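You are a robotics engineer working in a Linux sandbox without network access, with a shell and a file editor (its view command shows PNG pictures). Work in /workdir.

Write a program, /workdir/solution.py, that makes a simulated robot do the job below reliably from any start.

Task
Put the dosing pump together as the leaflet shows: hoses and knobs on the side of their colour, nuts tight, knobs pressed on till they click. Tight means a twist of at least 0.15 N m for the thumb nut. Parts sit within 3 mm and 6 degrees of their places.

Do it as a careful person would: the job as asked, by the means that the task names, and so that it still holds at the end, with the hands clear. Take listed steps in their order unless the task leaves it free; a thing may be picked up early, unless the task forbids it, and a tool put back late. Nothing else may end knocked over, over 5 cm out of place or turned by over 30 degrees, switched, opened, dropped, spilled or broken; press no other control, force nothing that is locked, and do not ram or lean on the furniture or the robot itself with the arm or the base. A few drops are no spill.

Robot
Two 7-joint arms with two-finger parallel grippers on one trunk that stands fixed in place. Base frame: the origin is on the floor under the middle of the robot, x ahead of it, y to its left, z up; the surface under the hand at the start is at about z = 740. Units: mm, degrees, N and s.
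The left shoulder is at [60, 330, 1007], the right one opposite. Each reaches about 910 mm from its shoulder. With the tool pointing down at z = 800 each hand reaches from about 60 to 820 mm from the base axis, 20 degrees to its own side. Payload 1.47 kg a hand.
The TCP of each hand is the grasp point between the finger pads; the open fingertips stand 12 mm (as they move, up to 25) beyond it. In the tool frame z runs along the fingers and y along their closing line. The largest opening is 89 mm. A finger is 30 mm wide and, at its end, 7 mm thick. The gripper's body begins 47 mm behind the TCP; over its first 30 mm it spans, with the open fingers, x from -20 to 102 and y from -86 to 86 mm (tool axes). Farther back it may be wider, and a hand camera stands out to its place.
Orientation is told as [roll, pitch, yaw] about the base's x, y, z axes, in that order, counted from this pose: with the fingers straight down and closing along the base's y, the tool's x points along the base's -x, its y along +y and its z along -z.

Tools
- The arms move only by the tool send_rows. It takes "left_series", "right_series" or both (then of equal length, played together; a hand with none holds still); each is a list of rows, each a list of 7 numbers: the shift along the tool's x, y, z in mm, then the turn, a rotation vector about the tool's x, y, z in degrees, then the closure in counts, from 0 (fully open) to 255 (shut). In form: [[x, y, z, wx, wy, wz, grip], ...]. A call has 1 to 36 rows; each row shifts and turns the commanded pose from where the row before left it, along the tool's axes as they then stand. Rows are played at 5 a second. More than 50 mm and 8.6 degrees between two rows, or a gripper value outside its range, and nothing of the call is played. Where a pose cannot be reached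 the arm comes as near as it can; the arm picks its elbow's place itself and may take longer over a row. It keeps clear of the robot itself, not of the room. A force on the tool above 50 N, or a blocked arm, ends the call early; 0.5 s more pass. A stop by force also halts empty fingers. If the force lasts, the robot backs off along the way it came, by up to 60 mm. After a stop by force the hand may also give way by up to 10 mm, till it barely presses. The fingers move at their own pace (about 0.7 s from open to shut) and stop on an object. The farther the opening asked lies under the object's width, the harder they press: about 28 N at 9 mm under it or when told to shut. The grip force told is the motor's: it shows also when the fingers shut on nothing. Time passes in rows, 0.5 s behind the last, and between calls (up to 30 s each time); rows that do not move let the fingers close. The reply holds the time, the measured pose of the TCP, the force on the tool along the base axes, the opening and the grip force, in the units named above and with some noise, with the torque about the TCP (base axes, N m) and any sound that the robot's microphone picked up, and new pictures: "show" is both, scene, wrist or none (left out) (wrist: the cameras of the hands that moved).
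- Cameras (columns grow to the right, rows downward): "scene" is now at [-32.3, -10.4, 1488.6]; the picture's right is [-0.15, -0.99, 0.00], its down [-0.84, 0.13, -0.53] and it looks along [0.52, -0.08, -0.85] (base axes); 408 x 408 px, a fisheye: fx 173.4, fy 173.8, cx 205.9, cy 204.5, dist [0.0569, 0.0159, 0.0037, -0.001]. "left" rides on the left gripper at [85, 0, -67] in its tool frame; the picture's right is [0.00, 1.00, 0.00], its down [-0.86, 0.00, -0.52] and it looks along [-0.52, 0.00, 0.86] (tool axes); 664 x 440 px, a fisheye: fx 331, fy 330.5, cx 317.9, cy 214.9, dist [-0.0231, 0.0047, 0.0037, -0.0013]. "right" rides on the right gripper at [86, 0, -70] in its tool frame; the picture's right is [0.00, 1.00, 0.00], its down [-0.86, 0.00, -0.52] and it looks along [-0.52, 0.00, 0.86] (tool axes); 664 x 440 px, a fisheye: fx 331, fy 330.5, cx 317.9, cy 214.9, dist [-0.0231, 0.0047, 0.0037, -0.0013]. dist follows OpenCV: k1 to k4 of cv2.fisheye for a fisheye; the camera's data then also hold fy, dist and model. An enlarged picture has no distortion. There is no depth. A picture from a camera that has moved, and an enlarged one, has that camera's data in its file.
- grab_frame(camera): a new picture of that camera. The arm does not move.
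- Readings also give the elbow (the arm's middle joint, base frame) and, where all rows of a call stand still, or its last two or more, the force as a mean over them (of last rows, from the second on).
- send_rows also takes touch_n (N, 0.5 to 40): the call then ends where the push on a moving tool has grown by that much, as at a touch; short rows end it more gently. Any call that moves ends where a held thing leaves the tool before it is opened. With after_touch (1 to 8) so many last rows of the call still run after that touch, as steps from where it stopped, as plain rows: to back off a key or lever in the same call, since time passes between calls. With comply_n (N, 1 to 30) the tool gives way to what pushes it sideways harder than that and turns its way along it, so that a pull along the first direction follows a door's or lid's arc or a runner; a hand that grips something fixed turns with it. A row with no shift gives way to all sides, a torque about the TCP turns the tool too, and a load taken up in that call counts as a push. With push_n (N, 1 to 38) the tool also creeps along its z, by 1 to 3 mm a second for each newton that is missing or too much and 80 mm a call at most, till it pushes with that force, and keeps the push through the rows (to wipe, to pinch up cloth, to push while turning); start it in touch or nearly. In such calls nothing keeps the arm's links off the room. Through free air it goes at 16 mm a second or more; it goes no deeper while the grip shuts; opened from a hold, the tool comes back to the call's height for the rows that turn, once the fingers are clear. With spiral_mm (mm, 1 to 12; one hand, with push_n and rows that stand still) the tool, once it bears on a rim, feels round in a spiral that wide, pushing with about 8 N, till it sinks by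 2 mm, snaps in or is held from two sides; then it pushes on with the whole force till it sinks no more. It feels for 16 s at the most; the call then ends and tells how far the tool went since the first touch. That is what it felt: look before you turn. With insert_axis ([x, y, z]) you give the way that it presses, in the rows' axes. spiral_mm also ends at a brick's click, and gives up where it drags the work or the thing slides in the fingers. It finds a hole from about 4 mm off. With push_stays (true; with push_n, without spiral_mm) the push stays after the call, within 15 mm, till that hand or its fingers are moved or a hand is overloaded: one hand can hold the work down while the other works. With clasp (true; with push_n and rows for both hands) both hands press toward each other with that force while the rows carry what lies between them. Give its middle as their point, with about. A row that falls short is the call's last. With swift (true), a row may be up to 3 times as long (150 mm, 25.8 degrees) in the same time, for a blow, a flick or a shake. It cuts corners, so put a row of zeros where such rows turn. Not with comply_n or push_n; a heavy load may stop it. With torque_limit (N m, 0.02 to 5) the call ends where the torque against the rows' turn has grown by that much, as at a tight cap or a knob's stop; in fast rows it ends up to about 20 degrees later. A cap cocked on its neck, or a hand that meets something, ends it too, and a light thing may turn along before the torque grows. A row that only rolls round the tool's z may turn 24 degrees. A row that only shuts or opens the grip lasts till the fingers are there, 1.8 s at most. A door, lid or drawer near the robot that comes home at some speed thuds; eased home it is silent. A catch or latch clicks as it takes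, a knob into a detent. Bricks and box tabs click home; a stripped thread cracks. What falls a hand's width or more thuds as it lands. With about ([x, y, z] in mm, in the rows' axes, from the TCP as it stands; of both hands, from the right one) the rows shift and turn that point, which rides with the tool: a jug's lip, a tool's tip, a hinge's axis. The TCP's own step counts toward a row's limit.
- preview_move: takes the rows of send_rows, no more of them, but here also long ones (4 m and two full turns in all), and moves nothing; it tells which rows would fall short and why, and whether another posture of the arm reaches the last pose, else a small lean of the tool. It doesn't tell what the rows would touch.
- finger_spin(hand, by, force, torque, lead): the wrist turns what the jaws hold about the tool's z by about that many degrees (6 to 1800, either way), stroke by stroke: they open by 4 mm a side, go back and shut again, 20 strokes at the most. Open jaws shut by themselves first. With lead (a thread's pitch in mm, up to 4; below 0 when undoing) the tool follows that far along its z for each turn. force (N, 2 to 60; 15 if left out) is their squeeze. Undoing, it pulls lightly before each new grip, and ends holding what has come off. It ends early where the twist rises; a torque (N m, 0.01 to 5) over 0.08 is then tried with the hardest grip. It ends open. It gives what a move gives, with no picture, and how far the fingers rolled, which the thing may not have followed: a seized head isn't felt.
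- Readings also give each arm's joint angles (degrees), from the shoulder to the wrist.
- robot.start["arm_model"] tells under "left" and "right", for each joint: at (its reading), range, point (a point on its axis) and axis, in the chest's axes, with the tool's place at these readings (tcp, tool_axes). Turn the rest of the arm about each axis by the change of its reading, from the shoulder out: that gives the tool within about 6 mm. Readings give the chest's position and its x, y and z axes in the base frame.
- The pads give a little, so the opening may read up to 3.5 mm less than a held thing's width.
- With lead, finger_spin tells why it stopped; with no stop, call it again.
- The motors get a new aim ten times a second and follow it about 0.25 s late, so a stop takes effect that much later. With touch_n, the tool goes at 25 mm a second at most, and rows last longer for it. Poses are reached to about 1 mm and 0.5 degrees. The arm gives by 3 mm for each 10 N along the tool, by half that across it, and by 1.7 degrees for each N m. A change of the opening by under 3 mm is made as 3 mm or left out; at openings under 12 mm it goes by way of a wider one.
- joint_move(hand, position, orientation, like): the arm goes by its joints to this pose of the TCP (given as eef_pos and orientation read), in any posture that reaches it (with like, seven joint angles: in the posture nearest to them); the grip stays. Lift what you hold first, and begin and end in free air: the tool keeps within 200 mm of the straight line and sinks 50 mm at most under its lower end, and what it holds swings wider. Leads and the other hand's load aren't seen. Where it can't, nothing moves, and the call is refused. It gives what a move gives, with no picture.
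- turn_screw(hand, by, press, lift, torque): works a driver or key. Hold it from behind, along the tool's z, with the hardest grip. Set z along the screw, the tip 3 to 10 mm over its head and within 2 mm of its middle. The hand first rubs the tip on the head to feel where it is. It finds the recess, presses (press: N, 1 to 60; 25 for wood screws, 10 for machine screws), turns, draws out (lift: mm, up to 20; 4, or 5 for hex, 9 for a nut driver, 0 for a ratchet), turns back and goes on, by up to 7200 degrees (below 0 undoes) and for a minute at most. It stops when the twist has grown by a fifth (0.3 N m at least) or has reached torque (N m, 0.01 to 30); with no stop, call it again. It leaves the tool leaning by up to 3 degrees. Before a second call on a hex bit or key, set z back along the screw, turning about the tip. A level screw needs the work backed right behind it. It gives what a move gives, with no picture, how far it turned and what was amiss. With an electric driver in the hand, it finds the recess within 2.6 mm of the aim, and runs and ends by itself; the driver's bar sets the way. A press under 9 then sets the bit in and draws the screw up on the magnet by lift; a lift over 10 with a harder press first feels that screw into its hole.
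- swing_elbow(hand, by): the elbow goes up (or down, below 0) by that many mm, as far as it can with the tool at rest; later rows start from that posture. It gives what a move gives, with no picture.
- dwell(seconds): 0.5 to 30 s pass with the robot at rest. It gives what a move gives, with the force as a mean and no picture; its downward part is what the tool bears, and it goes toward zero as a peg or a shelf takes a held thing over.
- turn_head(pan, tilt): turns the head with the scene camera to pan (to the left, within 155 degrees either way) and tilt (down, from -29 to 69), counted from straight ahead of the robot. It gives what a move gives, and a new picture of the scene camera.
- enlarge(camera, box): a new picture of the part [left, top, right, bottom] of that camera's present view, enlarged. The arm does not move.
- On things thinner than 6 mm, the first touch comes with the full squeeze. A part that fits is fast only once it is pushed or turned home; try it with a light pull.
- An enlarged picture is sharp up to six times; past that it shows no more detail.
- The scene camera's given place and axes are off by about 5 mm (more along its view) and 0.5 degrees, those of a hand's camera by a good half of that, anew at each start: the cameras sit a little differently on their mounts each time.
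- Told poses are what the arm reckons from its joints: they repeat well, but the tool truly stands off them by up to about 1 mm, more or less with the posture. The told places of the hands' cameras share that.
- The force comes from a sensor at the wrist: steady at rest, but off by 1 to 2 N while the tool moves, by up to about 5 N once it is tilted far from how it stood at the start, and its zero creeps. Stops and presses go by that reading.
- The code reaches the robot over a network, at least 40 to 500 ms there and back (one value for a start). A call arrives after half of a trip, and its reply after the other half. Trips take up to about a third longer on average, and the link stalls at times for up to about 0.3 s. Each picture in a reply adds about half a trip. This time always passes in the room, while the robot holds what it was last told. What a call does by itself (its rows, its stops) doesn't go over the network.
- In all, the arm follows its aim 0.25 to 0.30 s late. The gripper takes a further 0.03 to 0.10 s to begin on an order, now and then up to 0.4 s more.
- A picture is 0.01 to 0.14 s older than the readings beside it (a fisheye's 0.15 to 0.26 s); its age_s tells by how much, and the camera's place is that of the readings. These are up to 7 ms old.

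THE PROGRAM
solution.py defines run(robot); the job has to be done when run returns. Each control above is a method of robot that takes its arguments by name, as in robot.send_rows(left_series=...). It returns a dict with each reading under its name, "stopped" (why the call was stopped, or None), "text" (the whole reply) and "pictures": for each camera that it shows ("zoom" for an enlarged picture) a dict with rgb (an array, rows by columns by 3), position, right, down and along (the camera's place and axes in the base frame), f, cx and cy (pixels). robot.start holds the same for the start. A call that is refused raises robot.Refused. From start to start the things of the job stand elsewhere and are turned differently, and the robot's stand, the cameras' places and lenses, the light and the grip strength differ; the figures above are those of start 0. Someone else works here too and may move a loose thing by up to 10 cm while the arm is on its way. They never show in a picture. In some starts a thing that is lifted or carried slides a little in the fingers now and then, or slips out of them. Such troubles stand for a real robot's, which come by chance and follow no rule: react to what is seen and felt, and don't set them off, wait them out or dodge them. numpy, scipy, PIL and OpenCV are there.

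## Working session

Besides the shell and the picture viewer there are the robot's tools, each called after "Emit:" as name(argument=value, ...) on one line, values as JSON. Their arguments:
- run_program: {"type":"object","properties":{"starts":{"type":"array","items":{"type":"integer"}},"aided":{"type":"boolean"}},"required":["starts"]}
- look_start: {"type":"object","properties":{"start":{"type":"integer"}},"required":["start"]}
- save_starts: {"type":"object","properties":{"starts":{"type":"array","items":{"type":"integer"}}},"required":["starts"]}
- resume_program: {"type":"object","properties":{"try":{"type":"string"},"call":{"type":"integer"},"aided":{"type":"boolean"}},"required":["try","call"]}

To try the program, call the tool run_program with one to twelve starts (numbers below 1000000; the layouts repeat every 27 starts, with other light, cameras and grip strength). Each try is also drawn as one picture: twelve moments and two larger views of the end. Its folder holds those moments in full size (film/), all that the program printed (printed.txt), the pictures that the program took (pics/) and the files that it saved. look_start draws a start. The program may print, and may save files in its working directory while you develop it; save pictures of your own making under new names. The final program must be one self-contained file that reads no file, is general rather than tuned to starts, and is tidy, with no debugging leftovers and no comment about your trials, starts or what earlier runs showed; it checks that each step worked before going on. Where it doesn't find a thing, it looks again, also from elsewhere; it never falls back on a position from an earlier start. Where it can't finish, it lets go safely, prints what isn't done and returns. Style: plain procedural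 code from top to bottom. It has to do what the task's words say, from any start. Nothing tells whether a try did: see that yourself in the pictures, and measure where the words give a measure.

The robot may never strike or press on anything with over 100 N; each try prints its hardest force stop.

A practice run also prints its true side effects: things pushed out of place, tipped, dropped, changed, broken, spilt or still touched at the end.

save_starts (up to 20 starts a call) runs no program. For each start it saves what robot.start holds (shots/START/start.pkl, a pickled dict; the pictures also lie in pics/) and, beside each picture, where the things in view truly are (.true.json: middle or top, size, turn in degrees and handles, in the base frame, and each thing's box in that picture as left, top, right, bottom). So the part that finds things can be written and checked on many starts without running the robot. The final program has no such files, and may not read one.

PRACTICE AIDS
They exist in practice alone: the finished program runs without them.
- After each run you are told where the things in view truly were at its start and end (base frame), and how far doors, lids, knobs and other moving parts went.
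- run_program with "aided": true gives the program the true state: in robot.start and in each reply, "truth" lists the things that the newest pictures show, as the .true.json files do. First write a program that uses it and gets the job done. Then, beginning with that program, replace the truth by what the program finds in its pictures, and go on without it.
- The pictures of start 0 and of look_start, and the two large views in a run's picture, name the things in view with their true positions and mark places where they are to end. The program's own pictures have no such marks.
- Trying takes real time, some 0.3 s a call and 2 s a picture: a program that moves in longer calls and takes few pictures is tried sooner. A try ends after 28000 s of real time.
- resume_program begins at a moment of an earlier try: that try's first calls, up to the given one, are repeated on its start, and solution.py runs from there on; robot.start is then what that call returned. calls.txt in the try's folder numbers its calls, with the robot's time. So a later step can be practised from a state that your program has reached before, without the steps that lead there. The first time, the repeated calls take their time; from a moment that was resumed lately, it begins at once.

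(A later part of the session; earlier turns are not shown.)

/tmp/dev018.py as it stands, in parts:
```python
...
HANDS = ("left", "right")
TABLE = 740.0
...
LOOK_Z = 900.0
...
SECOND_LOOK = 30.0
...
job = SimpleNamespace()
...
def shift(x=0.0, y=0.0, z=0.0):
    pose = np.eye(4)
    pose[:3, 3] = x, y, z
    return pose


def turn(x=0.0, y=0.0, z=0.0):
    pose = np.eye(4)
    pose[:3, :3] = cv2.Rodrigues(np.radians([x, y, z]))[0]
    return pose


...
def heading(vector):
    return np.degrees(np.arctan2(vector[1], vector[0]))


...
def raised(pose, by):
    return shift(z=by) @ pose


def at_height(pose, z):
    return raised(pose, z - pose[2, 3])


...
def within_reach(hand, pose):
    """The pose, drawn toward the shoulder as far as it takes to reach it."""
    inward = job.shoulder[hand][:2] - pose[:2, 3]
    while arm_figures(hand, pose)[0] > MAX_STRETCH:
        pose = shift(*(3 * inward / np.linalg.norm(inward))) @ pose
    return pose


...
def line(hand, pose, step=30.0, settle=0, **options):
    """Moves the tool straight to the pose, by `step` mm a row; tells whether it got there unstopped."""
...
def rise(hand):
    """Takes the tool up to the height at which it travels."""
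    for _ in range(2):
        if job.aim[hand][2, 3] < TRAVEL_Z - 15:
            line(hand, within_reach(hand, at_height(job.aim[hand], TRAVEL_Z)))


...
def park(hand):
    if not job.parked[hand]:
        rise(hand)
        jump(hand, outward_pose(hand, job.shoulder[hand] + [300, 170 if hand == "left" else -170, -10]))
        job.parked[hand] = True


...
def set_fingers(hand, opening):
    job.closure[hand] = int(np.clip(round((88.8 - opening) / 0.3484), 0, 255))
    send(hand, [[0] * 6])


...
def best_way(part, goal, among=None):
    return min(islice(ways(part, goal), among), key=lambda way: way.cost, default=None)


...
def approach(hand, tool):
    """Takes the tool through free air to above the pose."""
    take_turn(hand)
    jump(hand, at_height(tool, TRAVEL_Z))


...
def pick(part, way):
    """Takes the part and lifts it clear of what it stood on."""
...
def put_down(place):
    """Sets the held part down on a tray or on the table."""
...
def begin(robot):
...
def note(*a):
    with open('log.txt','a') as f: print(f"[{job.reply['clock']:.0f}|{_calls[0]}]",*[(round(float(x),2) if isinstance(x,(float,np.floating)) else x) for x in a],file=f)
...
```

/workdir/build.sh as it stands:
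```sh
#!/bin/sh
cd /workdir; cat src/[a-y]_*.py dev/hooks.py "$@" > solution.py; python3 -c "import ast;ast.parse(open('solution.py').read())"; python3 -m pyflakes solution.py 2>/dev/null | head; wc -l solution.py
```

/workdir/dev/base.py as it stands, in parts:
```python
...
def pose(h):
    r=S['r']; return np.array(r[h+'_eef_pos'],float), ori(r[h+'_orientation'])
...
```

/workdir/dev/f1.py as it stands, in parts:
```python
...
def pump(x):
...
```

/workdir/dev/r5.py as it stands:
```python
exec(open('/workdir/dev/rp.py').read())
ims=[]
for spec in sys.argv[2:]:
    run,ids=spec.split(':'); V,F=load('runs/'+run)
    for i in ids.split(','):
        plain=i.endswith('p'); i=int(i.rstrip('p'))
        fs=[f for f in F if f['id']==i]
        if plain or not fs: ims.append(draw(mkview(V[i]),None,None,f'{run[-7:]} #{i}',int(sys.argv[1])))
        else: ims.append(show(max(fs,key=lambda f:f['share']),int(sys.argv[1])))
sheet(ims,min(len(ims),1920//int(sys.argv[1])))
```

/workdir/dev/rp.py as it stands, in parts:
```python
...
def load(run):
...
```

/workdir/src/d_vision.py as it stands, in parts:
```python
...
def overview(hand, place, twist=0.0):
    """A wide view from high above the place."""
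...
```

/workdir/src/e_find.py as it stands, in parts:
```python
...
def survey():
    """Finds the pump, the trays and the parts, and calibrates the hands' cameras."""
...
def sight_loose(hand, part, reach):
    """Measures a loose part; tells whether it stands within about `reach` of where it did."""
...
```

Emit:
run_program(starts=[135,136,137,138,139,140,141,142,143,144,145,147])

```text
start 135: the program ran to its end; ended at 1099 s after 453 calls; force stops 0; side effects: none; picture: runs/026_start135/film.png
truly, at the start (base frame, mm): dosing pump middle [592.0, 54.0, 792.0], turned -157.0 degrees; pump rotor middle [527.0, 258.0, 756.0], turned -84.0 degrees; pump roller middle [500.0, 321.0, 753.0], turned -84.0 degrees; pump roller middle [550.0, 326.0, 753.0], turned -84.0 degrees; yellow pump hose middle [642.0, 285.0, 755.0], turned -84.0 degrees; pump cover middle [633.0, 399.0, 765.0], turned -84.0 degrees; pump rotor middle [515.0, -150.0, 756.0], turned -90.0 degrees; pump roller middle [495.0, -215.0, 753.0], turned -90.0 degrees; pump roller middle [545.0, -215.0, 753.0], turned -90.0 degrees; blue pump hose middle [632.0, -165.0, 755.0], turned -90.0 degrees; pump cover middle [635.0, -280.0, 765.0], turned -90.0 degrees; thumb nut middle [500.0, 371.0, 750.0], turned -84.0 degrees; yellow speed knob middle [530.0, 424.0, 753.0], turned -84.0 degrees; thumb nut middle [500.0, -265.0, 750.0], turned -90.0 degrees; blue speed knob middle [535.0, -315.0, 753.0], turned -90.0 degrees; brown detergent tray middle [584.0, 339.0, 746.0], turned -84.0 degrees
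truly, at the end (base frame, mm): dosing pump middle [589.0, 52.0, 792.0], turned -157.0 degrees; pump rotor middle [657.0, 48.0, 804.0], turned 23.0 degrees; pump roller middle [670.0, 53.0, 804.0], turned -41.0 degrees; pump roller middle [644.0, 42.0, 804.0], turned 119.0 degrees; yellow pump hose middle [652.0, 59.0, 803.0], turned -157.0 degrees; pump cover middle [658.0, 44.0, 813.0], turned -157.0 degrees; pump rotor middle [546.0, 2.0, 804.0], turned -157.0 degrees; pump roller middle [559.0, 8.0, 804.0], turned -88.0 degrees; pump roller middle [533.0, -3.0, 804.0], turned -91.0 degrees; blue pump hose middle [541.0, 13.0, 803.0], turned -157.0 degrees; pump cover middle [547.0, -3.0, 813.0], turned -159.0 degrees; thumb nut middle [656.0, 48.0, 840.0], turned -104.0 degrees; yellow speed knob middle [590.0, 120.0, 801.0], turned -121.0 degrees; thumb nut middle [546.0, 1.0, 840.0], turned -83.0 degrees; blue speed knob middle [541.0, 99.0, 801.0], turned -65.0 degrees; spray rose middle [540.0, -555.0, 754.0], turned -90.0 degrees
The pump is put together.

start 136: the program ran to its end; ended at 918 s after 460 calls; force stops 0; side effects: none; picture: runs/026_start136/film.png
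truly, at the start (base frame, mm): dosing pump middle [578.0, -50.0, 792.0], turned -14.0 degrees; pump rotor middle [565.0, 170.0, 756.0], turned -90.0 degrees; pump roller middle [545.0, 235.0, 753.0], turned -90.0 degrees; pump roller middle [595.0, 235.0, 753.0], turned -90.0 degrees; yellow pump hose middle [682.0, 185.0, 755.0], turned -90.0 degrees; pump cover middle [685.0, 300.0, 765.0], turned -90.0 degrees; pump rotor middle [571.0, -265.0, 756.0], turned -88.0 degrees; pump roller middle [553.0, -331.0, 753.0], turned -88.0 degrees; pump roller middle [603.0, -329.0, 753.0], turned -88.0 degrees; blue pump hose middle [689.0, -277.0, 755.0], turned -88.0 degrees; pump cover middle [695.0, -391.0, 765.0], turned -88.0 degrees; thumb nut middle [550.0, 285.0, 750.0], turned -90.0 degrees; yellow speed knob middle [585.0, 335.0, 753.0], turned -90.0 degrees; thumb nut middle [560.0, -381.0, 750.0], turned -88.0 degrees; blue speed knob middle [596.0, -430.0, 753.0], turned -88.0 degrees; brown detergent tray middle [630.0, 245.0, 746.0], turned -90.0 degrees
truly, at the end (base frame, mm): dosing pump middle [575.0, -48.0, 792.0], turned -14.0 degrees; pump rotor middle [525.0, -4.0, 804.0], turned -14.0 degrees; pump roller middle [538.0, -8.0, 804.0], turned -84.0 degrees; pump roller middle [627.0, -31.0, 804.0], turned -82.0 degrees; yellow pump hose middle [522.0, -17.0, 803.0], turned -14.0 degrees; pump cover middle [526.0, 0.0, 813.0], turned -14.0 degrees; pump rotor middle [641.0, -34.0, 804.0], turned 166.0 degrees; pump roller middle [511.0, -1.0, 804.0], turned 77.0 degrees; pump roller middle [654.0, -37.0, 804.0], turned -102.0 degrees; blue pump hose middle [637.0, -46.0, 803.0], turned -14.0 degrees; pump cover middle [642.0, -28.0, 813.0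], turned -14.0 degrees; thumb nut middle [524.0, -4.0, 840.0], turned -144.0 degrees; yellow speed knob middle [534.0, -102.0, 801.0], turned -136.0 degrees; thumb nut middle [641.0, -34.0, 840.0], turned -71.0 degrees; blue speed knob middle [586.0, -115.0, 801.0], turned -67.0 degrees; spray rose middle [590.0, -655.0, 754.0], turned -90.0 degrees
The pump is put together.

start 137: the program ran to its end; ended at 933 s after 460 calls; force stops 0; side effects: none; picture: runs/026_start137/film.png
truly, at the start (base frame, mm): dosing pump middle [596.0, -93.0, 792.0], turned -10.0 degrees; pump rotor middle [578.0, 116.0, 756.0], turned -85.0 degrees; pump roller middle [553.0, 179.0, 753.0], turned -85.0 degrees; pump roller middle [603.0, 183.0, 753.0], turned -85.0 degrees; yellow pump hose middle [694.0, 141.0, 755.0], turned -85.0 degrees; pump cover middle [687.0, 255.0, 765.0], turned -85.0 degrees; pump rotor middle [565.0, -300.0, 756.0], turned -90.0 degrees; pump roller middle [545.0, -365.0, 753.0], turned -90.0 degrees; pump roller middle [595.0, -365.0, 753.0], turned -90.0 degrees; blue pump hose middle [682.0, -315.0, 755.0], turned -90.0 degrees; pump cover middle [685.0, -430.0, 765.0], turned -90.0 degrees; thumb nut middle [554.0, 229.0, 750.0], turned -85.0 degrees; yellow speed knob middle [584.0, 282.0, 753.0], turned -85.0 degrees; thumb nut middle [550.0, -415.0, 750.0], turned -90.0 degrees; blue speed knob middle [585.0, -465.0, 753.0], turned -90.0 degrees; brown rinse aid tray middle [630.0, -375.0, 746.0], turned -90.0 degrees
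truly, at the end (base frame, mm): dosing pump middle [594.0, -91.0, 792.0], turned -9.0 degrees; pump rotor middle [540.0, -52.0, 804.0], turned -9.0 degrees; pump roller middle [554.0, -55.0, 804.0], turned -75.0 degrees; pump roller middle [527.0, -50.0, 804.0], turned -75.0 degrees; yellow pump hose middle [538.0, -65.0, 803.0], turned -9.0 degrees; pump cover middle [541.0, -47.0, 813.0], turned -10.0 degrees; pump rotor middle [658.0, -72.0, 804.0], turned 171.0 degrees; pump roller middle [672.0, -74.0, 804.0], turned -99.0 degrees; pump roller middle [645.0, -69.0, 804.0], turned -99.0 degrees; blue pump hose middle [657.0, -84.0, 803.0], turned -10.0 degrees; pump cover middle [659.0, -67.0, 813.0], turned -10.0 degrees; thumb nut middle [540.0, -52.0, 840.0], turned -111.0 degrees; yellow speed knob middle [557.0, -148.0, 801.0], turned -114.0 degrees; thumb nut middle [658.0, -71.0, 840.0], turned -93.0 degrees; blue speed knob middle [611.0, -157.0, 801.0], turned -79.0 degrees; spray rose middle [590.0, -705.0, 754.0], turned -90.0 degrees
The pump is put together.

start 138: the program ran to its end; ended at 925 s after 448 calls; force stops 0; side effects: none; picture: runs/026_start138/film.png
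truly, at the start (base frame, mm): dosing pump middle [596.0, -46.0, 792.0], turned 78.0 degrees; pump rotor middle [518.0, 173.0, 756.0], turned -88.0 degrees; pump roller middle [495.0, 237.0, 753.0], turned -88.0 degrees; pump roller middle [545.0, 239.0, 753.0], turned -88.0 degrees; yellow pump hose middle [635.0, 193.0, 755.0], turned -88.0 degrees; pump cover middle [633.0, 308.0, 765.0], turned -88.0 degrees; pump rotor middle [515.0, -250.0, 756.0], turned -90.0 degrees; pump roller middle [495.0, -315.0, 753.0], turned -90.0 degrees; pump roller middle [545.0, -315.0, 753.0], turned -90.0 degrees; blue pump hose middle [632.0, -265.0, 755.0], turned -90.0 degrees; pump cover middle [635.0, -380.0, 765.0], turned -90.0 degrees; thumb nut middle [498.0, 287.0, 750.0], turned -88.0 degrees; yellow speed knob middle [531.0, 339.0, 753.0], turned -88.0 degrees; thumb nut middle [500.0, -365.0, 750.0], turned -90.0 degrees; blue speed knob middle [535.0, -415.0, 753.0], turned -90.0 degrees; brown detergent tray middle [580.0, 251.0, 746.0], turned -88.0 degrees
truly, at the end (base frame, mm): dosing pump middle [596.0, -46.0, 792.0], turned 78.0 degrees; pump rotor middle [555.0, -99.0, 804.0], turned -102.0 degrees; pump roller middle [576.0, 5.0, 804.0], turned -169.0 degrees; pump roller middle [552.0, -112.0, 804.0], turned -170.0 degrees; yellow pump hose middle [567.0, -101.0, 803.0], turned 78.0 degrees; pump cover middle [549.0, -98.0, 813.0], turned 79.0 degrees; pump rotor middle [579.0, 19.0, 804.0], turned -101.0 degrees; pump roller middle [581.0, 33.0, 804.0], turned -12.0 degrees; pump roller middle [558.0, -85.0, 804.0], turned -12.0 degrees; blue pump hose middle [591.0, 15.0, 803.0], turned 78.0 degrees; pump cover middle [574.0, 20.0, 813.0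], turned 78.0 degrees; thumb nut middle [579.0, 18.0, 840.0], turned -123.0 degrees; yellow speed knob middle [651.0, -86.0, 801.0], turned -109.0 degrees; thumb nut middle [554.0, -99.0, 840.0], turned -87.0 degrees; blue speed knob middle [662.0, -33.0, 801.0], turned -72.0 degrees; spray rose middle [540.0, -655.0, 754.0], turned -90.0 degrees
The pump is put together.

start 139: the program ran to its end; ended at 983 s after 478 calls; force stops 0; side effects: none; picture: runs/026_start139/film.png
truly, at the start (base frame, mm): dosing pump middle [540.0, -33.0, 792.0], turned 86.0 degrees; pump rotor middle [515.0, 170.0, 756.0], turned -90.0 degrees; pump roller middle [495.0, 235.0, 753.0], turned -90.0 degrees; pump roller middle [545.0, 235.0, 753.0], turned -90.0 degrees; yellow pump hose middle [632.0, 185.0, 755.0], turned -90.0 degrees; pump cover middle [635.0, 300.0, 765.0], turned -90.0 degrees; pump rotor middle [515.0, -250.0, 756.0], turned -90.0 degrees; pump roller middle [495.0, -315.0, 753.0], turned -90.0 degrees; pump roller middle [545.0, -315.0, 753.0], turned -90.0 degrees; blue pump hose middle [632.0, -265.0, 755.0], turned -90.0 degrees; pump cover middle [635.0, -380.0, 765.0], turned -90.0 degrees; thumb nut middle [500.0, 285.0, 750.0], turned -90.0 degrees; yellow speed knob middle [535.0, 335.0, 753.0], turned -90.0 degrees; thumb nut middle [500.0, -365.0, 750.0], turned -90.0 degrees; blue speed knob middle [535.0, -415.0, 753.0], turned -90.0 degrees; brown detergent tray middle [580.0, 245.0, 746.0], turned -90.0 degrees
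truly, at the end (base frame, mm): dosing pump middle [538.0, -33.0, 792.0], turned 86.0 degrees; pump rotor middle [504.0, -90.0, 804.0], turned -94.0 degrees; pump roller middle [504.0, -105.0, 804.0], turned -155.0 degrees; pump roller middle [512.0, 15.0, 804.0], turned -152.0 degrees; yellow pump hose middle [517.0, -92.0, 803.0], turned 86.0 degrees; pump cover middle [499.0, -90.0, 813.0], turned 87.0 degrees; pump rotor middle [512.0, 29.0, 804.0], turned -94.0 degrees; pump roller middle [513.0, 43.0, 804.0], turned -3.0 degrees; pump roller middle [506.0, -76.0, 804.0], turned -4.0 degrees; blue pump hose middle [525.0, 28.0, 803.0], turned 86.0 degrees; pump cover middle [507.0, 30.0, 813.0], turned 85.0 degrees; thumb nut middle [504.0, -91.0, 840.0], turned -160.0 degrees; yellow speed knob middle [598.0, -64.0, 801.0], turned -142.0 degrees; thumb nut middle [512.0, 29.0, 840.0], turned -63.0 degrees; blue speed knob middle [601.0, -10.0, 801.0], turned -63.0 degrees; spray rose middle [540.0, -655.0, 754.0], turned -90.0 degrees
The pump is put together.

start 140: the program ran to its end; ended at 946 s after 459 calls; force stops 0; side effects: none; picture: runs/026_start140/film.png
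truly, at the start (base frame, mm): dosing pump middle [544.0, -37.0, 792.0], turned -6.0 degrees; pump rotor middle [513.0, 230.0, 756.0], turned -92.0 degrees; pump roller middle [495.0, 295.0, 753.0], turned -92.0 degrees; pump roller middle [545.0, 294.0, 753.0], turned -92.0 degrees; yellow pump hose middle [630.0, 241.0, 755.0], turned -92.0 degrees; pump cover middle [637.0, 356.0, 765.0], turned -92.0 degrees; pump rotor middle [515.0, -200.0, 756.0], turned -90.0 degrees; pump roller middle [495.0, -265.0, 753.0], turned -90.0 degrees; pump roller middle [545.0, -265.0, 753.0], turned -90.0 degrees; blue pump hose middle [632.0, -215.0, 755.0], turned -90.0 degrees; pump cover middle [635.0, -330.0, 765.0], turned -90.0 degrees; thumb nut middle [501.0, 345.0, 750.0], turned -92.0 degrees; yellow speed knob middle [538.0, 394.0, 753.0], turned -92.0 degrees; thumb nut middle [500.0, -315.0, 750.0], turned -90.0 degrees; blue speed knob middle [535.0, -365.0, 753.0], turned -90.0 degrees; brown rinse aid tray middle [580.0, -275.0, 746.0], turned -90.0 degrees
truly, at the end (base frame, mm): dosing pump middle [542.0, -36.0, 792.0], turned -6.0 degrees; pump rotor middle [486.0, 0.0, 804.0], turned -6.0 degrees; pump roller middle [500.0, -2.0, 804.0], turned -75.0 degrees; pump roller middle [592.0, -12.0, 804.0], turned -98.0 degrees; yellow pump hose middle [485.0, -12.0, 803.0], turned -6.0 degrees; pump cover middle [605.0, -8.0, 813.0], turned -5.0 degrees; pump rotor middle [605.0, -13.0, 804.0], turned -6.0 degrees; pump roller middle [619.0, -14.0, 804.0], turned -97.0 degrees; pump roller middle [473.0, 1.0, 804.0], turned 84.0 degrees; blue pump hose middle [604.0, -25.0, 803.0], turned -7.0 degrees; pump cover middle [486.0, 6.0, 813.0], turned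 -6.0 degrees; thumb nut middle [605.0, -13.0, 840.0], turned -129.0 degrees; yellow speed knob middle [509.0, -95.0, 801.0], turned -118.0 degrees; thumb nut middle [486.0, 0.0, 840.0], turned -61.0 degrees; blue speed knob middle [562.0, -101.0, 801.0], turned -76.0 degrees; spray rose middle [540.0, -605.0, 754.0], turned -90.0 degrees
The pump is put together.

start 141: the program ran to its end; ended at 977 s after 469 calls; force stops 0; side effects: none; picture: runs/026_start141/film.png
truly, at the start (base frame, mm): dosing pump middle [574.0, -87.0, 792.0], turned -89.0 degrees; pump rotor middle [517.0, 128.0, 756.0], turned -89.0 degrees; pump roller middle [496.0, 192.0, 753.0], turned -89.0 degrees; pump roller middle [546.0, 193.0, 753.0], turned -89.0 degrees; yellow pump hose middle [634.0, 144.0, 755.0], turned -89.0 degrees; pump cover middle [635.0, 259.0, 765.0], turned -89.0 degrees; pump rotor middle [515.0, -300.0, 756.0], turned -90.0 degrees; pump roller middle [495.0, -365.0, 753.0], turned -90.0 degrees; pump roller middle [545.0, -365.0, 753.0], turned -90.0 degrees; blue pump hose middle [632.0, -315.0, 755.0], turned -90.0 degrees; pump cover middle [635.0, -430.0, 765.0], turned -90.0 degrees; thumb nut middle [501.0, 242.0, 750.0], turned -89.0 degrees; yellow speed knob middle [535.0, 293.0, 753.0], turned -89.0 degrees; thumb nut middle [500.0, -415.0, 750.0], turned -90.0 degrees; blue speed knob middle [535.0, -465.0, 753.0], turned -90.0 degrees; brown rinse aid tray middle [580.0, -375.0, 746.0], turned -90.0 degrees
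truly, at the end (base frame, mm): dosing pump middle [573.0, -87.0, 792.0], turned -89.0 degrees; pump rotor middle [602.0, -26.0, 804.0], turned -89.0 degrees; pump roller middle [604.0, -132.0, 804.0], turned -63.0 degrees; pump roller middle [603.0, -41.0, 804.0], turned -157.0 degrees; yellow pump hose middle [589.0, -26.0, 803.0], turned -89.0 degrees; pump cover middle [608.0, -26.0, 813.0], turned -89.0 degrees; pump rotor middle [605.0, -146.0, 804.0], turned 91.0 degrees; pump roller middle [602.0, -13.0, 804.0], turned 1.0 degrees; pump roller middle [605.0, -160.0, 804.0], turned -179.0 degrees; blue pump hose middle [592.0, -146.0, 803.0], turned -89.0 degrees; pump cover middle [609.0, -146.0, 813.0], turned -89.0 degrees; thumb nut middle [602.0, -26.0, 840.0], turned -119.0 degrees; yellow speed knob middle [511.0, -61.0, 801.0], turned -118.0 degrees; thumb nut middle [605.0, -146.0, 840.0], turned -80.0 degrees; blue speed knob middle [512.0, -115.0, 801.0], turned -79.0 degrees; brown rinse aid tray middle [580.0, -375.0, 746.0], turned -90.0 degrees
The pump is put together.

start 142: the program ran to its end; ended at 1099 s after 465 calls; force stops 0; side effects: none; picture: runs/026_start142/film.png
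truly, at the start (base frame, mm): dosing pump middle [664.0, -85.0, 792.0], turned 102.0 degrees; pump rotor middle [615.0, 120.0, 756.0], turned -90.0 degrees; pump roller middle [595.0, 185.0, 753.0], turned -90.0 degrees; pump roller middle [645.0, 185.0, 753.0], turned -90.0 degrees; yellow pump hose middle [732.0, 135.0, 755.0], turned -90.0 degrees; pump cover middle [735.0, 250.0, 765.0], turned -90.0 degrees; pump rotor middle [615.0, -315.0, 756.0], turned -85.0 degrees; pump roller middle [601.0, -382.0, 753.0], turned -85.0 degrees; pump roller middle [651.0, -377.0, 753.0], turned -85.0 degrees; blue pump hose middle [733.0, -320.0, 755.0], turned -85.0 degrees; pump cover middle [746.0, -434.0, 765.0], turned -85.0 degrees; thumb nut middle [600.0, 235.0, 750.0], turned -90.0 degrees; yellow speed knob middle [635.0, 285.0, 753.0], turned -90.0 degrees; thumb nut middle [610.0, -431.0, 750.0], turned -85.0 degrees; blue speed knob middle [649.0, -478.0, 753.0], turned -85.0 degrees; brown detergent tray middle [680.0, 195.0, 746.0], turned -90.0 degrees
truly, at the end (base frame, mm): dosing pump middle [632.0, -87.0, 792.0], turned 104.0 degrees; pump rotor middle [588.0, -37.0, 804.0], turned 104.0 degrees; pump roller middle [592.0, -50.0, 804.0], turned -145.0 degrees; pump roller middle [585.0, -23.0, 804.0], turned 36.0 degrees; yellow pump hose middle [630.0, -150.0, 803.0], turned 104.0 degrees; pump cover middle [583.0, -39.0, 813.0], turned 105.0 degrees; pump rotor middle [618.0, -152.0, 804.0], turned -76.0 degrees; pump roller middle [615.0, -138.0, 804.0], turned 20.0 degrees; pump roller middle [622.0, -166.0, 804.0], turned -160.0 degrees; blue pump hose middle [600.0, -33.0, 803.0], turned 104.0 degrees; pump cover middle [613.0, -154.0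, 813.0], turned 103.0 degrees; thumb nut middle [588.0, -37.0, 840.0], turned -144.0 degrees; yellow speed knob middle [699.0, -98.0, 801.0], turned -125.0 degrees; thumb nut middle [618.0, -153.0, 840.0], turned -76.0 degrees; blue speed knob middle [685.0, -46.0, 801.0], turned -40.0 degrees; spray rose middle [640.0, -705.0, 754.0], turned -90.0 degrees
The pump is put together.

start 143: the program ran to its end; ended at 1080 s after 471 calls; force stops 0; side effects: none; picture: runs/026_start143/film.png
truly, at the start (base frame, mm): dosing pump middle [686.0, -145.0, 792.0], turned -88.0 degrees; pump rotor middle [617.0, 80.0, 756.0], turned -91.0 degrees; pump roller middle [598.0, 145.0, 753.0], turned -91.0 degrees; pump roller middle [648.0, 144.0, 753.0], turned -91.0 degrees; yellow pump hose middle [735.0, 93.0, 755.0], turned -91.0 degrees; pump cover middle [739.0, 208.0, 765.0], turned -91.0 degrees; pump rotor middle [615.0, -350.0, 756.0], turned -90.0 degrees; pump roller middle [595.0, -415.0, 753.0], turned -90.0 degrees; pump roller middle [645.0, -415.0, 753.0], turned -90.0 degrees; blue pump hose middle [732.0, -365.0, 755.0], turned -90.0 degrees; pump cover middle [735.0, -480.0, 765.0], turned -90.0 degrees; thumb nut middle [604.0, 195.0, 750.0], turned -91.0 degrees; yellow speed knob middle [640.0, 245.0, 753.0], turned -91.0 degrees; thumb nut middle [600.0, -465.0, 750.0], turned -90.0 degrees; blue speed knob middle [635.0, -515.0, 753.0], turned -90.0 degrees; brown detergent tray middle [684.0, 154.0, 746.0], turned -91.0 degrees
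truly, at the end (base frame, mm): dosing pump middle [615.0, -122.0, 792.0], turned -87.0 degrees; pump rotor middle [648.0, -180.0, 804.0], turned -87.0 degrees; pump roller middle [644.0, -74.0, 804.0], turned -77.0 degrees; pump roller middle [642.0, -47.0, 804.0], turned 22.0 degrees; yellow pump hose middle [630.0, -62.0, 803.0], turned -88.0 degrees; pump cover middle [646.0, -60.0, 813.0], turned -87.0 degrees; pump rotor middle [643.0, -61.0, 804.0], turned 93.0 degrees; pump roller middle [649.0, -194.0, 804.0], turned -177.0 degrees; pump roller middle [648.0, -166.0, 804.0], turned 3.0 degrees; blue pump hose middle [636.0, -181.0, 803.0], turned -88.0 degrees; pump cover middle [652.0, -180.0, 813.0], turned -87.0 degrees; thumb nut middle [642.0, -60.0, 840.0], turned -114.0 degrees; yellow speed knob middle [552.0, -98.0, 801.0], turned -119.0 degrees; thumb nut middle [648.0, -180.0, 840.0], turned -77.0 degrees; blue speed knob middle [555.0, -152.0, 801.0], turned -77.0 degrees; brown rinse aid tray middle [680.0, -425.0, 746.0], turned -90.0 degrees
The pump is put together.

start 144: the program ran to its end; ended at 1090 s after 452 calls; force stops 0; side effects: none; picture: runs/026_start144/film.png
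truly, at the start (base frame, mm): dosing pump middle [612.0, -92.0, 792.0], turned -41.0 degrees; pump rotor middle [615.0, 120.0, 756.0], turned -90.0 degrees; pump roller middle [595.0, 185.0, 753.0], turned -90.0 degrees; pump roller middle [645.0, 185.0, 753.0], turned -90.0 degrees; yellow pump hose middle [732.0, 135.0, 755.0], turned -90.0 degrees; pump cover middle [735.0, 250.0, 765.0], turned -90.0 degrees; pump rotor middle [615.0, -300.0, 756.0], turned -90.0 degrees; pump roller middle [595.0, -365.0, 753.0], turned -90.0 degrees; pump roller middle [645.0, -365.0, 753.0], turned -90.0 degrees; blue pump hose middle [732.0, -315.0, 755.0], turned -90.0 degrees; pump cover middle [735.0, -430.0, 765.0], turned -90.0 degrees; thumb nut middle [600.0, 235.0, 750.0], turned -90.0 degrees; yellow speed knob middle [635.0, 285.0, 753.0], turned -90.0 degrees; thumb nut middle [600.0, -415.0, 750.0], turned -90.0 degrees; blue speed knob middle [635.0, -465.0, 753.0], turned -90.0 degrees; brown rinse aid tray middle [680.0, -375.0, 746.0], turned -90.0 degrees
truly, at the end (base frame, mm): dosing pump middle [610.0, -92.0, 792.0], turned -41.0 degrees; pump rotor middle [583.0, -30.0, 804.0], turned -40.0 degrees; pump roller middle [594.0, -39.0, 804.0], turned -110.0 degrees; pump roller middle [572.0, -21.0, 804.0], turned -110.0 degrees; yellow pump hose middle [576.0, -40.0, 803.0], turned -41.0 degrees; pump cover middle [587.0, -27.0, 813.0], turned -41.0 degrees; pump rotor middle [675.0, -108.0, 804.0], turned -40.0 degrees; pump roller middle [664.0, -99.0, 804.0], turned 49.0 degrees; pump roller middle [685.0, -117.0, 804.0], turned -131.0 degrees; blue pump hose middle [667.0, -118.0, 803.0], turned -41.0 degrees; pump cover middle [679.0, -104.0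, 813.0], turned -40.0 degrees; thumb nut middle [583.0, -30.0, 840.0], turned -132.0 degrees; yellow speed knob middle [549.0, -121.0, 801.0], turned -151.0 degrees; thumb nut middle [675.0, -108.0, 840.0], turned -85.0 degrees; blue speed knob middle [590.0, -156.0, 801.0], turned -51.0 degrees; spray rose middle [640.0, -705.0, 754.0], turned -90.0 degrees
The pump is put together.

start 145: the program ran to its end; ended at 1062 s after 461 calls; force stops 0; side effects: none; picture: runs/026_start145/film.png
truly, at the start (base frame, mm): dosing pump middle [571.0, -88.0, 792.0], turned -180.0 degrees; pump rotor middle [570.0, 120.0, 756.0], turned -90.0 degrees; pump roller middle [551.0, 186.0, 753.0], turned -90.0 degrees; pump roller middle [601.0, 185.0, 753.0], turned -90.0 degrees; yellow pump hose middle [688.0, 135.0, 755.0], turned -90.0 degrees; pump cover middle [691.0, 250.0, 765.0], turned -90.0 degrees; pump rotor middle [565.0, -300.0, 756.0], turned -90.0 degrees; pump roller middle [545.0, -365.0, 753.0], turned -90.0 degrees; pump roller middle [595.0, -365.0, 753.0], turned -90.0 degrees; blue pump hose middle [682.0, -315.0, 755.0], turned -90.0 degrees; pump cover middle [685.0, -430.0, 765.0], turned -90.0 degrees; thumb nut middle [556.0, 236.0, 750.0], turned -90.0 degrees; yellow speed knob middle [591.0, 285.0, 753.0], turned -90.0 degrees; thumb nut middle [550.0, -415.0, 750.0], turned -90.0 degrees; blue speed knob middle [585.0, -465.0, 753.0], turned -90.0 degrees; brown rinse aid tray middle [630.0, -375.0, 746.0], turned -90.0 degrees
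truly, at the end (base frame, mm): dosing pump middle [570.0, -88.0, 792.0], turned 180.0 degrees; pump rotor middle [510.0, -118.0, 804.0], turned 0.0 degrees; pump roller middle [524.0, -118.0, 804.0], turned -70.0 degrees; pump roller middle [496.0, -118.0, 804.0], turned 111.0 degrees; yellow pump hose middle [630.0, -106.0, 803.0], turned 180.0 degrees; pump cover middle [510.0, -123.0, 813.0], turned 179.0 degrees; pump rotor middle [630.0, -118.0, 804.0], turned 180.0 degrees; pump roller middle [644.0, -118.0, 804.0], turned -90.0 degrees; pump roller middle [615.0, -118.0, 804.0], turned -90.0 degrees; blue pump hose middle [510.0, -105.0, 803.0], turned 180.0 degrees; pump cover middle [630.0, -123.0, 813.0], turned 180.0 degrees; thumb nut middle [510.0, -117.0, 840.0], turned -127.0 degrees; yellow speed knob middle [597.0, -26.0, 801.0], turned -146.0 degrees; thumb nut middle [630.0, -118.0, 840.0], turned -62.0 degrees; blue speed knob middle [543.0, -26.0, 801.0], turned -31.0 degrees; spray rose middle [590.0, -705.0, 754.0], turned -90.0 degrees
The pump is put together.

start 147: the program ran to its end; ended at 933 s after 474 calls; force stops 0; side effects: none; picture: runs/026_start147/film.png
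truly, at the start (base frame, mm): dosing pump middle [733.0, -89.0, 792.0], turned -92.0 degrees; pump rotor middle [665.0, 120.0, 756.0], turned -90.0 degrees; pump roller middle [645.0, 185.0, 753.0], turned -90.0 degrees; pump roller middle [695.0, 185.0, 753.0], turned -90.0 degrees; yellow pump hose middle [782.0, 135.0, 755.0], turned -90.0 degrees; pump cover middle [785.0, 250.0, 765.0], turned -90.0 degrees; pump rotor middle [667.0, -309.0, 756.0], turned -86.0 degrees; pump roller middle [653.0, -375.0, 753.0], turned -86.0 degrees; pump roller middle [702.0, -372.0, 753.0], turned -86.0 degrees; blue pump hose middle [786.0, -315.0, 755.0], turned -86.0 degrees; pump cover middle [797.0, -429.0, 765.0], turned -86.0 degrees; thumb nut middle [650.0, 235.0, 750.0], turned -90.0 degrees; yellow speed knob middle [685.0, 285.0, 753.0], turned -90.0 degrees; thumb nut middle [661.0, -425.0, 750.0], turned -86.0 degrees; blue speed knob middle [700.0, -472.0, 753.0], turned -86.0 degrees; brown detergent tray middle [730.0, 195.0, 746.0], turned -90.0 degrees
truly, at the end (base frame, mm): dosing pump middle [616.0, -91.0, 792.0], turned -93.0 degrees; pump rotor middle [649.0, -32.0, 804.0], turned -93.0 degrees; pump roller middle [649.0, -18.0, 804.0], turned 18.0 degrees; pump roller middle [648.0, -46.0, 804.0], turned -160.0 degrees; yellow pump hose middle [636.0, -32.0, 803.0], turned -94.0 degrees; pump cover middle [654.0, -33.0, 813.0], turned -93.0 degrees; pump rotor middle [643.0, -152.0, 804.0], turned -90.0 degrees; pump roller middle [643.0, -138.0, 804.0], turned 5.0 degrees; pump roller middle [643.0, -166.0, 804.0], turned -177.0 degrees; blue pump hose middle [630.0, -151.0, 803.0], turned -93.0 degrees; pump cover middle [648.0, -153.0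, 813.0], turned -93.0 degrees; thumb nut middle [649.0, -32.0, 840.0], turned -140.0 degrees; yellow speed knob middle [555.0, -60.0, 801.0], turned -123.0 degrees; thumb nut middle [642.0, -152.0, 840.0], turned -93.0 degrees; blue speed knob middle [552.0, -114.0, 801.0], turned -59.0 degrees
The pump is put together.
```

```bash
cd /workdir && cp solution.py /workdir/old4/final_026.py && head -c 900 runs/026_start147/calls.txt; echo; grep -c . runs/026_*/calls.txt; grep -il "left the tool\|thud" runs/026_*/calls.txt; ls runs/026_start147
```

```text
1 3.8 s joint_move
2 7.3 s joint_move
3 8.4 s turn_head
4 8.5 s enlarge
5 12.5 s joint_move
6 13.3 s send_rows
7 13.4 s enlarge
8 17.5 s joint_move
9 18.6 s dwell
10 18.7 s enlarge
11 22.2 s joint_move
12 23.3 s dwell
13 23.3 s enlarge
14 26.8 s joint_move
15 27.9 s dwell
16 28.0 s enlarge
17 30.8 s joint_move
18 31.8 s dwell
19 31.9 s enlarge
20 33.4 s send_rows
21 35.1 s joint_move
22 35.9 s send_rows
23 35.9 s enlarge
24 39.1 s joint_move
25 40.8 s joint_move
26 41.6 s send_rows
27 41.7 s enlarge
28 45.5 s joint_move
29 46.5 s dwell
30 46.6 s enlarge
31 50.1 s joint_move
32 51.2 s dwell
33 51.3 s enlarge
34 54.8 s joint_move
35 55.9 s dwell
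36 55.9 s enlarge
37 58.7 s joint_move
38 59.8 s dwell
39 59.9 s enlarge
40 61.2 s send_rows
41 62.7 s joint_move
42 63.5 s send_rows
43 63.5 s enlarge
44 74.3 s joint_move
45 75.7 s send_rows
46 75.8 s enlarge
47 77.0 s send_rows
48 78.8 s send_ro
runs/026_start135/calls.txt:453
runs/026_start136/calls.txt:460
runs/026_start137/calls.txt:460
runs/026_start138/calls.txt:448
runs/026_start139/calls.txt:478
runs/026_start140/calls.txt:459
runs/026_start141/calls.txt:469
runs/026_start142/calls.txt:465
runs/026_start143/calls.txt:471
runs/026_start144/calls.txt:452
runs/026_start145/calls.txt:461
runs/026_start147/calls.txt:474
calls.txt
film
film.png
pics
printed.txt
solution.py
```

View /workdir/runs/026_start147/film.png

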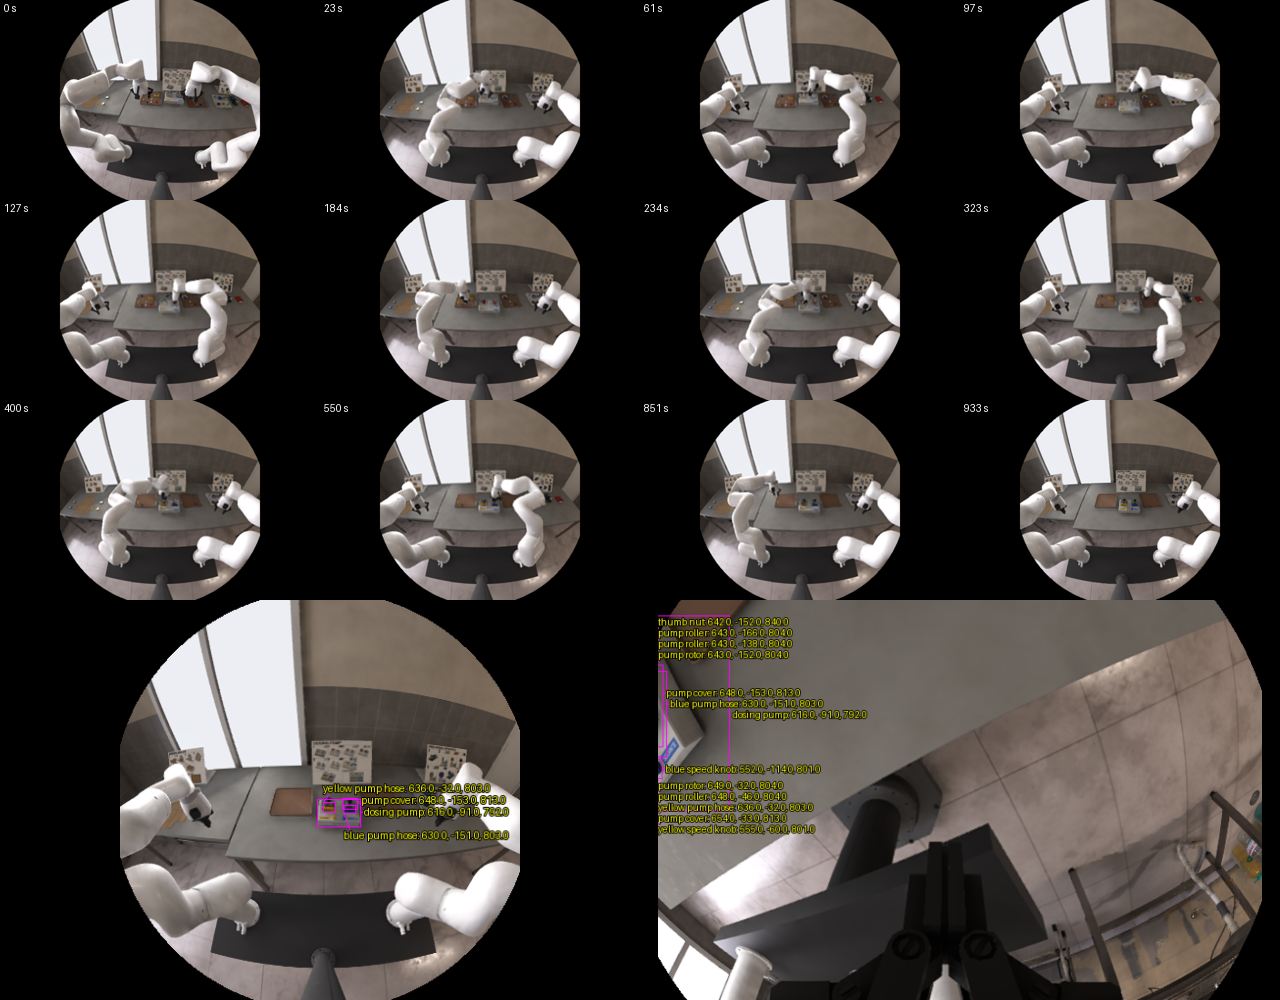

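```bash
cd /workdir && grep -n "aside cover" runs/025_*/log.txt; r=$(grep -l "aside cover" runs/025_*/log.txt | head -1); grep -A14 "aside cover" $r | cut -c1-160; grep -n "LOST" runs/018_start127/log.txt; grep -B3 -A3 "left the tool" runs/0{18,25}_*/log.txt | cut -c1-230
```

```text
128:[543|293] LOST cover [691. 205. 935.]
runs/018_start127/log.txt-[534|288] loose cover 1.5 [-0.27  0.15  0.  ] -0.1 0.95
runs/018_start127/log.txt-[540|290] grip 20.0 27.8 [-0.1 -0.2 -0.2] [ 0.5 -0.3  0.1]
runs/018_start127/log.txt-[540|291] held cover [-0.1  0.9  0.1] [-0.5 -0.6] 0.94
runs/018_start127/log.txt:[543|293]    > send_rows ['stopped in row 4 (left hand): the held thing left the tool; the commanded pose is now the measured one']
runs/018_start127/log.txt-[543|293] LOST cover [691. 205. 935.]
--
runs/025_start58/log.txt-[92|49] loose rotor 1.5 [-0.27 -0.27  0.  ] 0.1 0.97
runs/025_start58/log.txt-[97|51] grip 17.9 27.7 [-0.2  0.1  0.6] [ 0.5  0.6 -0.8]
runs/025_start58/log.txt-[97|52] held rotor [-0.6 -0.3 -0.8] [0.3 0. ] 0.93
runs/025_start58/log.txt:[103|55]    > joint_move ['heard: thud', 'stopped (right hand): the held thing left the tool; the commanded pose is now the measured one']
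runs/025_start58/log.txt-[103|55] LOST rotor [517. -70. 939.]
runs/025_start58/log.txt-[106|58] found rotor None [524. -40. 792.] 90 [0.85]
runs/025_start58/log.txt-[106|58] == install rotor blue right [ 516. -248.  744.] 0 [  0.   0. 180.] 32 0.86
--
runs/025_start70/log.txt-[480|318] loose cover 1.5 [-0.07 -0.37  0.  ] -0.0 0.94
runs/025_start70/log.txt-[484|320] grip 19.6 27.5 [-0.1 -0.2  0.9] [-0.1  0.   0. ]
runs/025_start70/log.txt-[484|321] held cover [-0.2 -0.   0.4] [-0.1 -1.9] 0.81
runs/025_start70/log.txt:[486|322]    > send_rows ['stopped in row 3 (right hand): the held thing left the tool; the commanded pose is now the measured one']
runs/025_start70/log.txt-[486|322] LOST cover [ 627. -359.  830.]
runs/025_start70/log.txt-[491|326] found cover None [ 621. -368.  744.] -100 [1.3]
runs/025_start70/log.txt-[491|326] == install cover yellow right [ 621. -368.  744.] 0 [  0.   0. -20.] 34 0.83
```

```bash
cd /workdir && python - <<'E'
exec(open('/workdir/dev/rp.py').read())
V,F=load('runs/018_start127'); print([ (i,V[i]['camera']) for i in V if i>285])
E
python dev/r5.py 640 018_start127:291p,296p,299p
```

```text
[(288, 'left'), (291, 'left'), (296, 'left'), (299, 'left'), (302, 'left'), (306, 'right'), (309, 'right'), (312, 'right'), (315, 'right'), (319, 'left'), (322, 'left'), (325, 'left'), (329, 'right'), (332, 'right'), (335, 'right'), (338, 'right')]
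```

View /workdir/v.png

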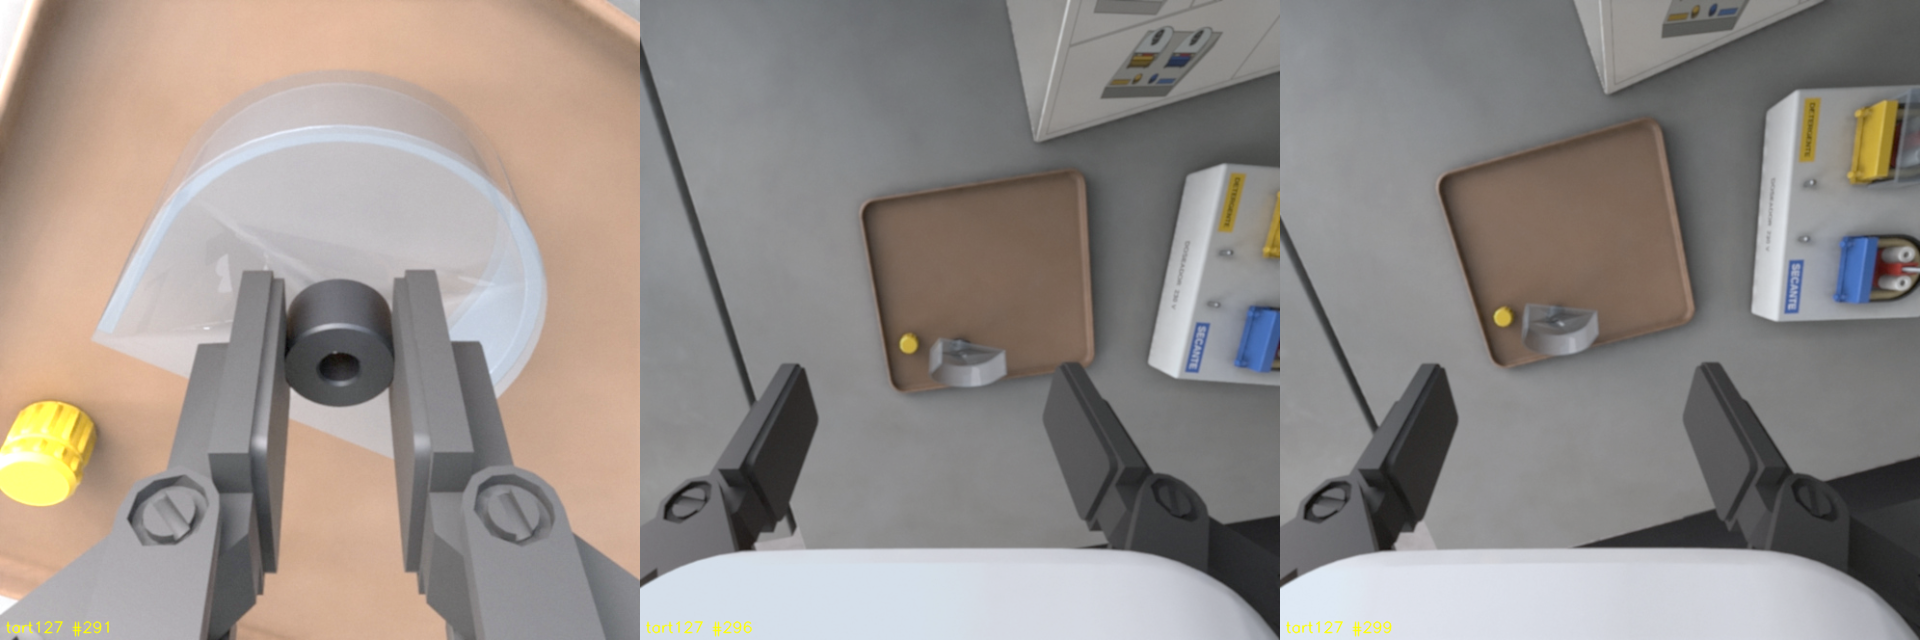

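```bash
cd /workdir && cat > dev/cvtable.py <<'E'

def run(robot):
    begin(robot); survey()
    rng=np.random.default_rng(int(job.pump[0,3]))
    for part,(x,y) in zip([p for p in job.loose if p.kind=='cover'],((390,None),(390,None))):
        y=110*np.sign(part.pose[1,3]-job.pump[1,3])+job.pump[1,3]
        for _ in range(20):
            place=shift(job.pump[0,3]-215,y,TABLE)@turn(z=rng.uniform(0,360))
            way=best_way(part,place,200)
            if way: break
        note('== aside cover',place[:3,3].round(),heading(place[:3,0]))
        try:
            pick(part,way); put_down(place)
        except Lost: continue
        for twist,off in ((0,(60,40)),(60,(-50,60)),(-60,(30,-90))):
            v=overview(way.hand,shift(*off)@place,twist); note('over',v.id)
        hand=way.hand
        approach(hand, place @ way.grip); set_fingers(hand, way.opening)
        sight_loose(hand,part,5)
        line(hand, within_reach(hand, at_height(place @ way.grip, LOOK_Z)))
        line(hand, within_reach(hand, raised(place @ way.grip, SECOND_LOOK)), step=20, settle=3)
        sight_loose(hand,part,1.5)
        rise(hand)
    for hand in HANDS: park(hand)
E
./build.sh dev/cvtable.py
```

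```text
1355 solution.py
```

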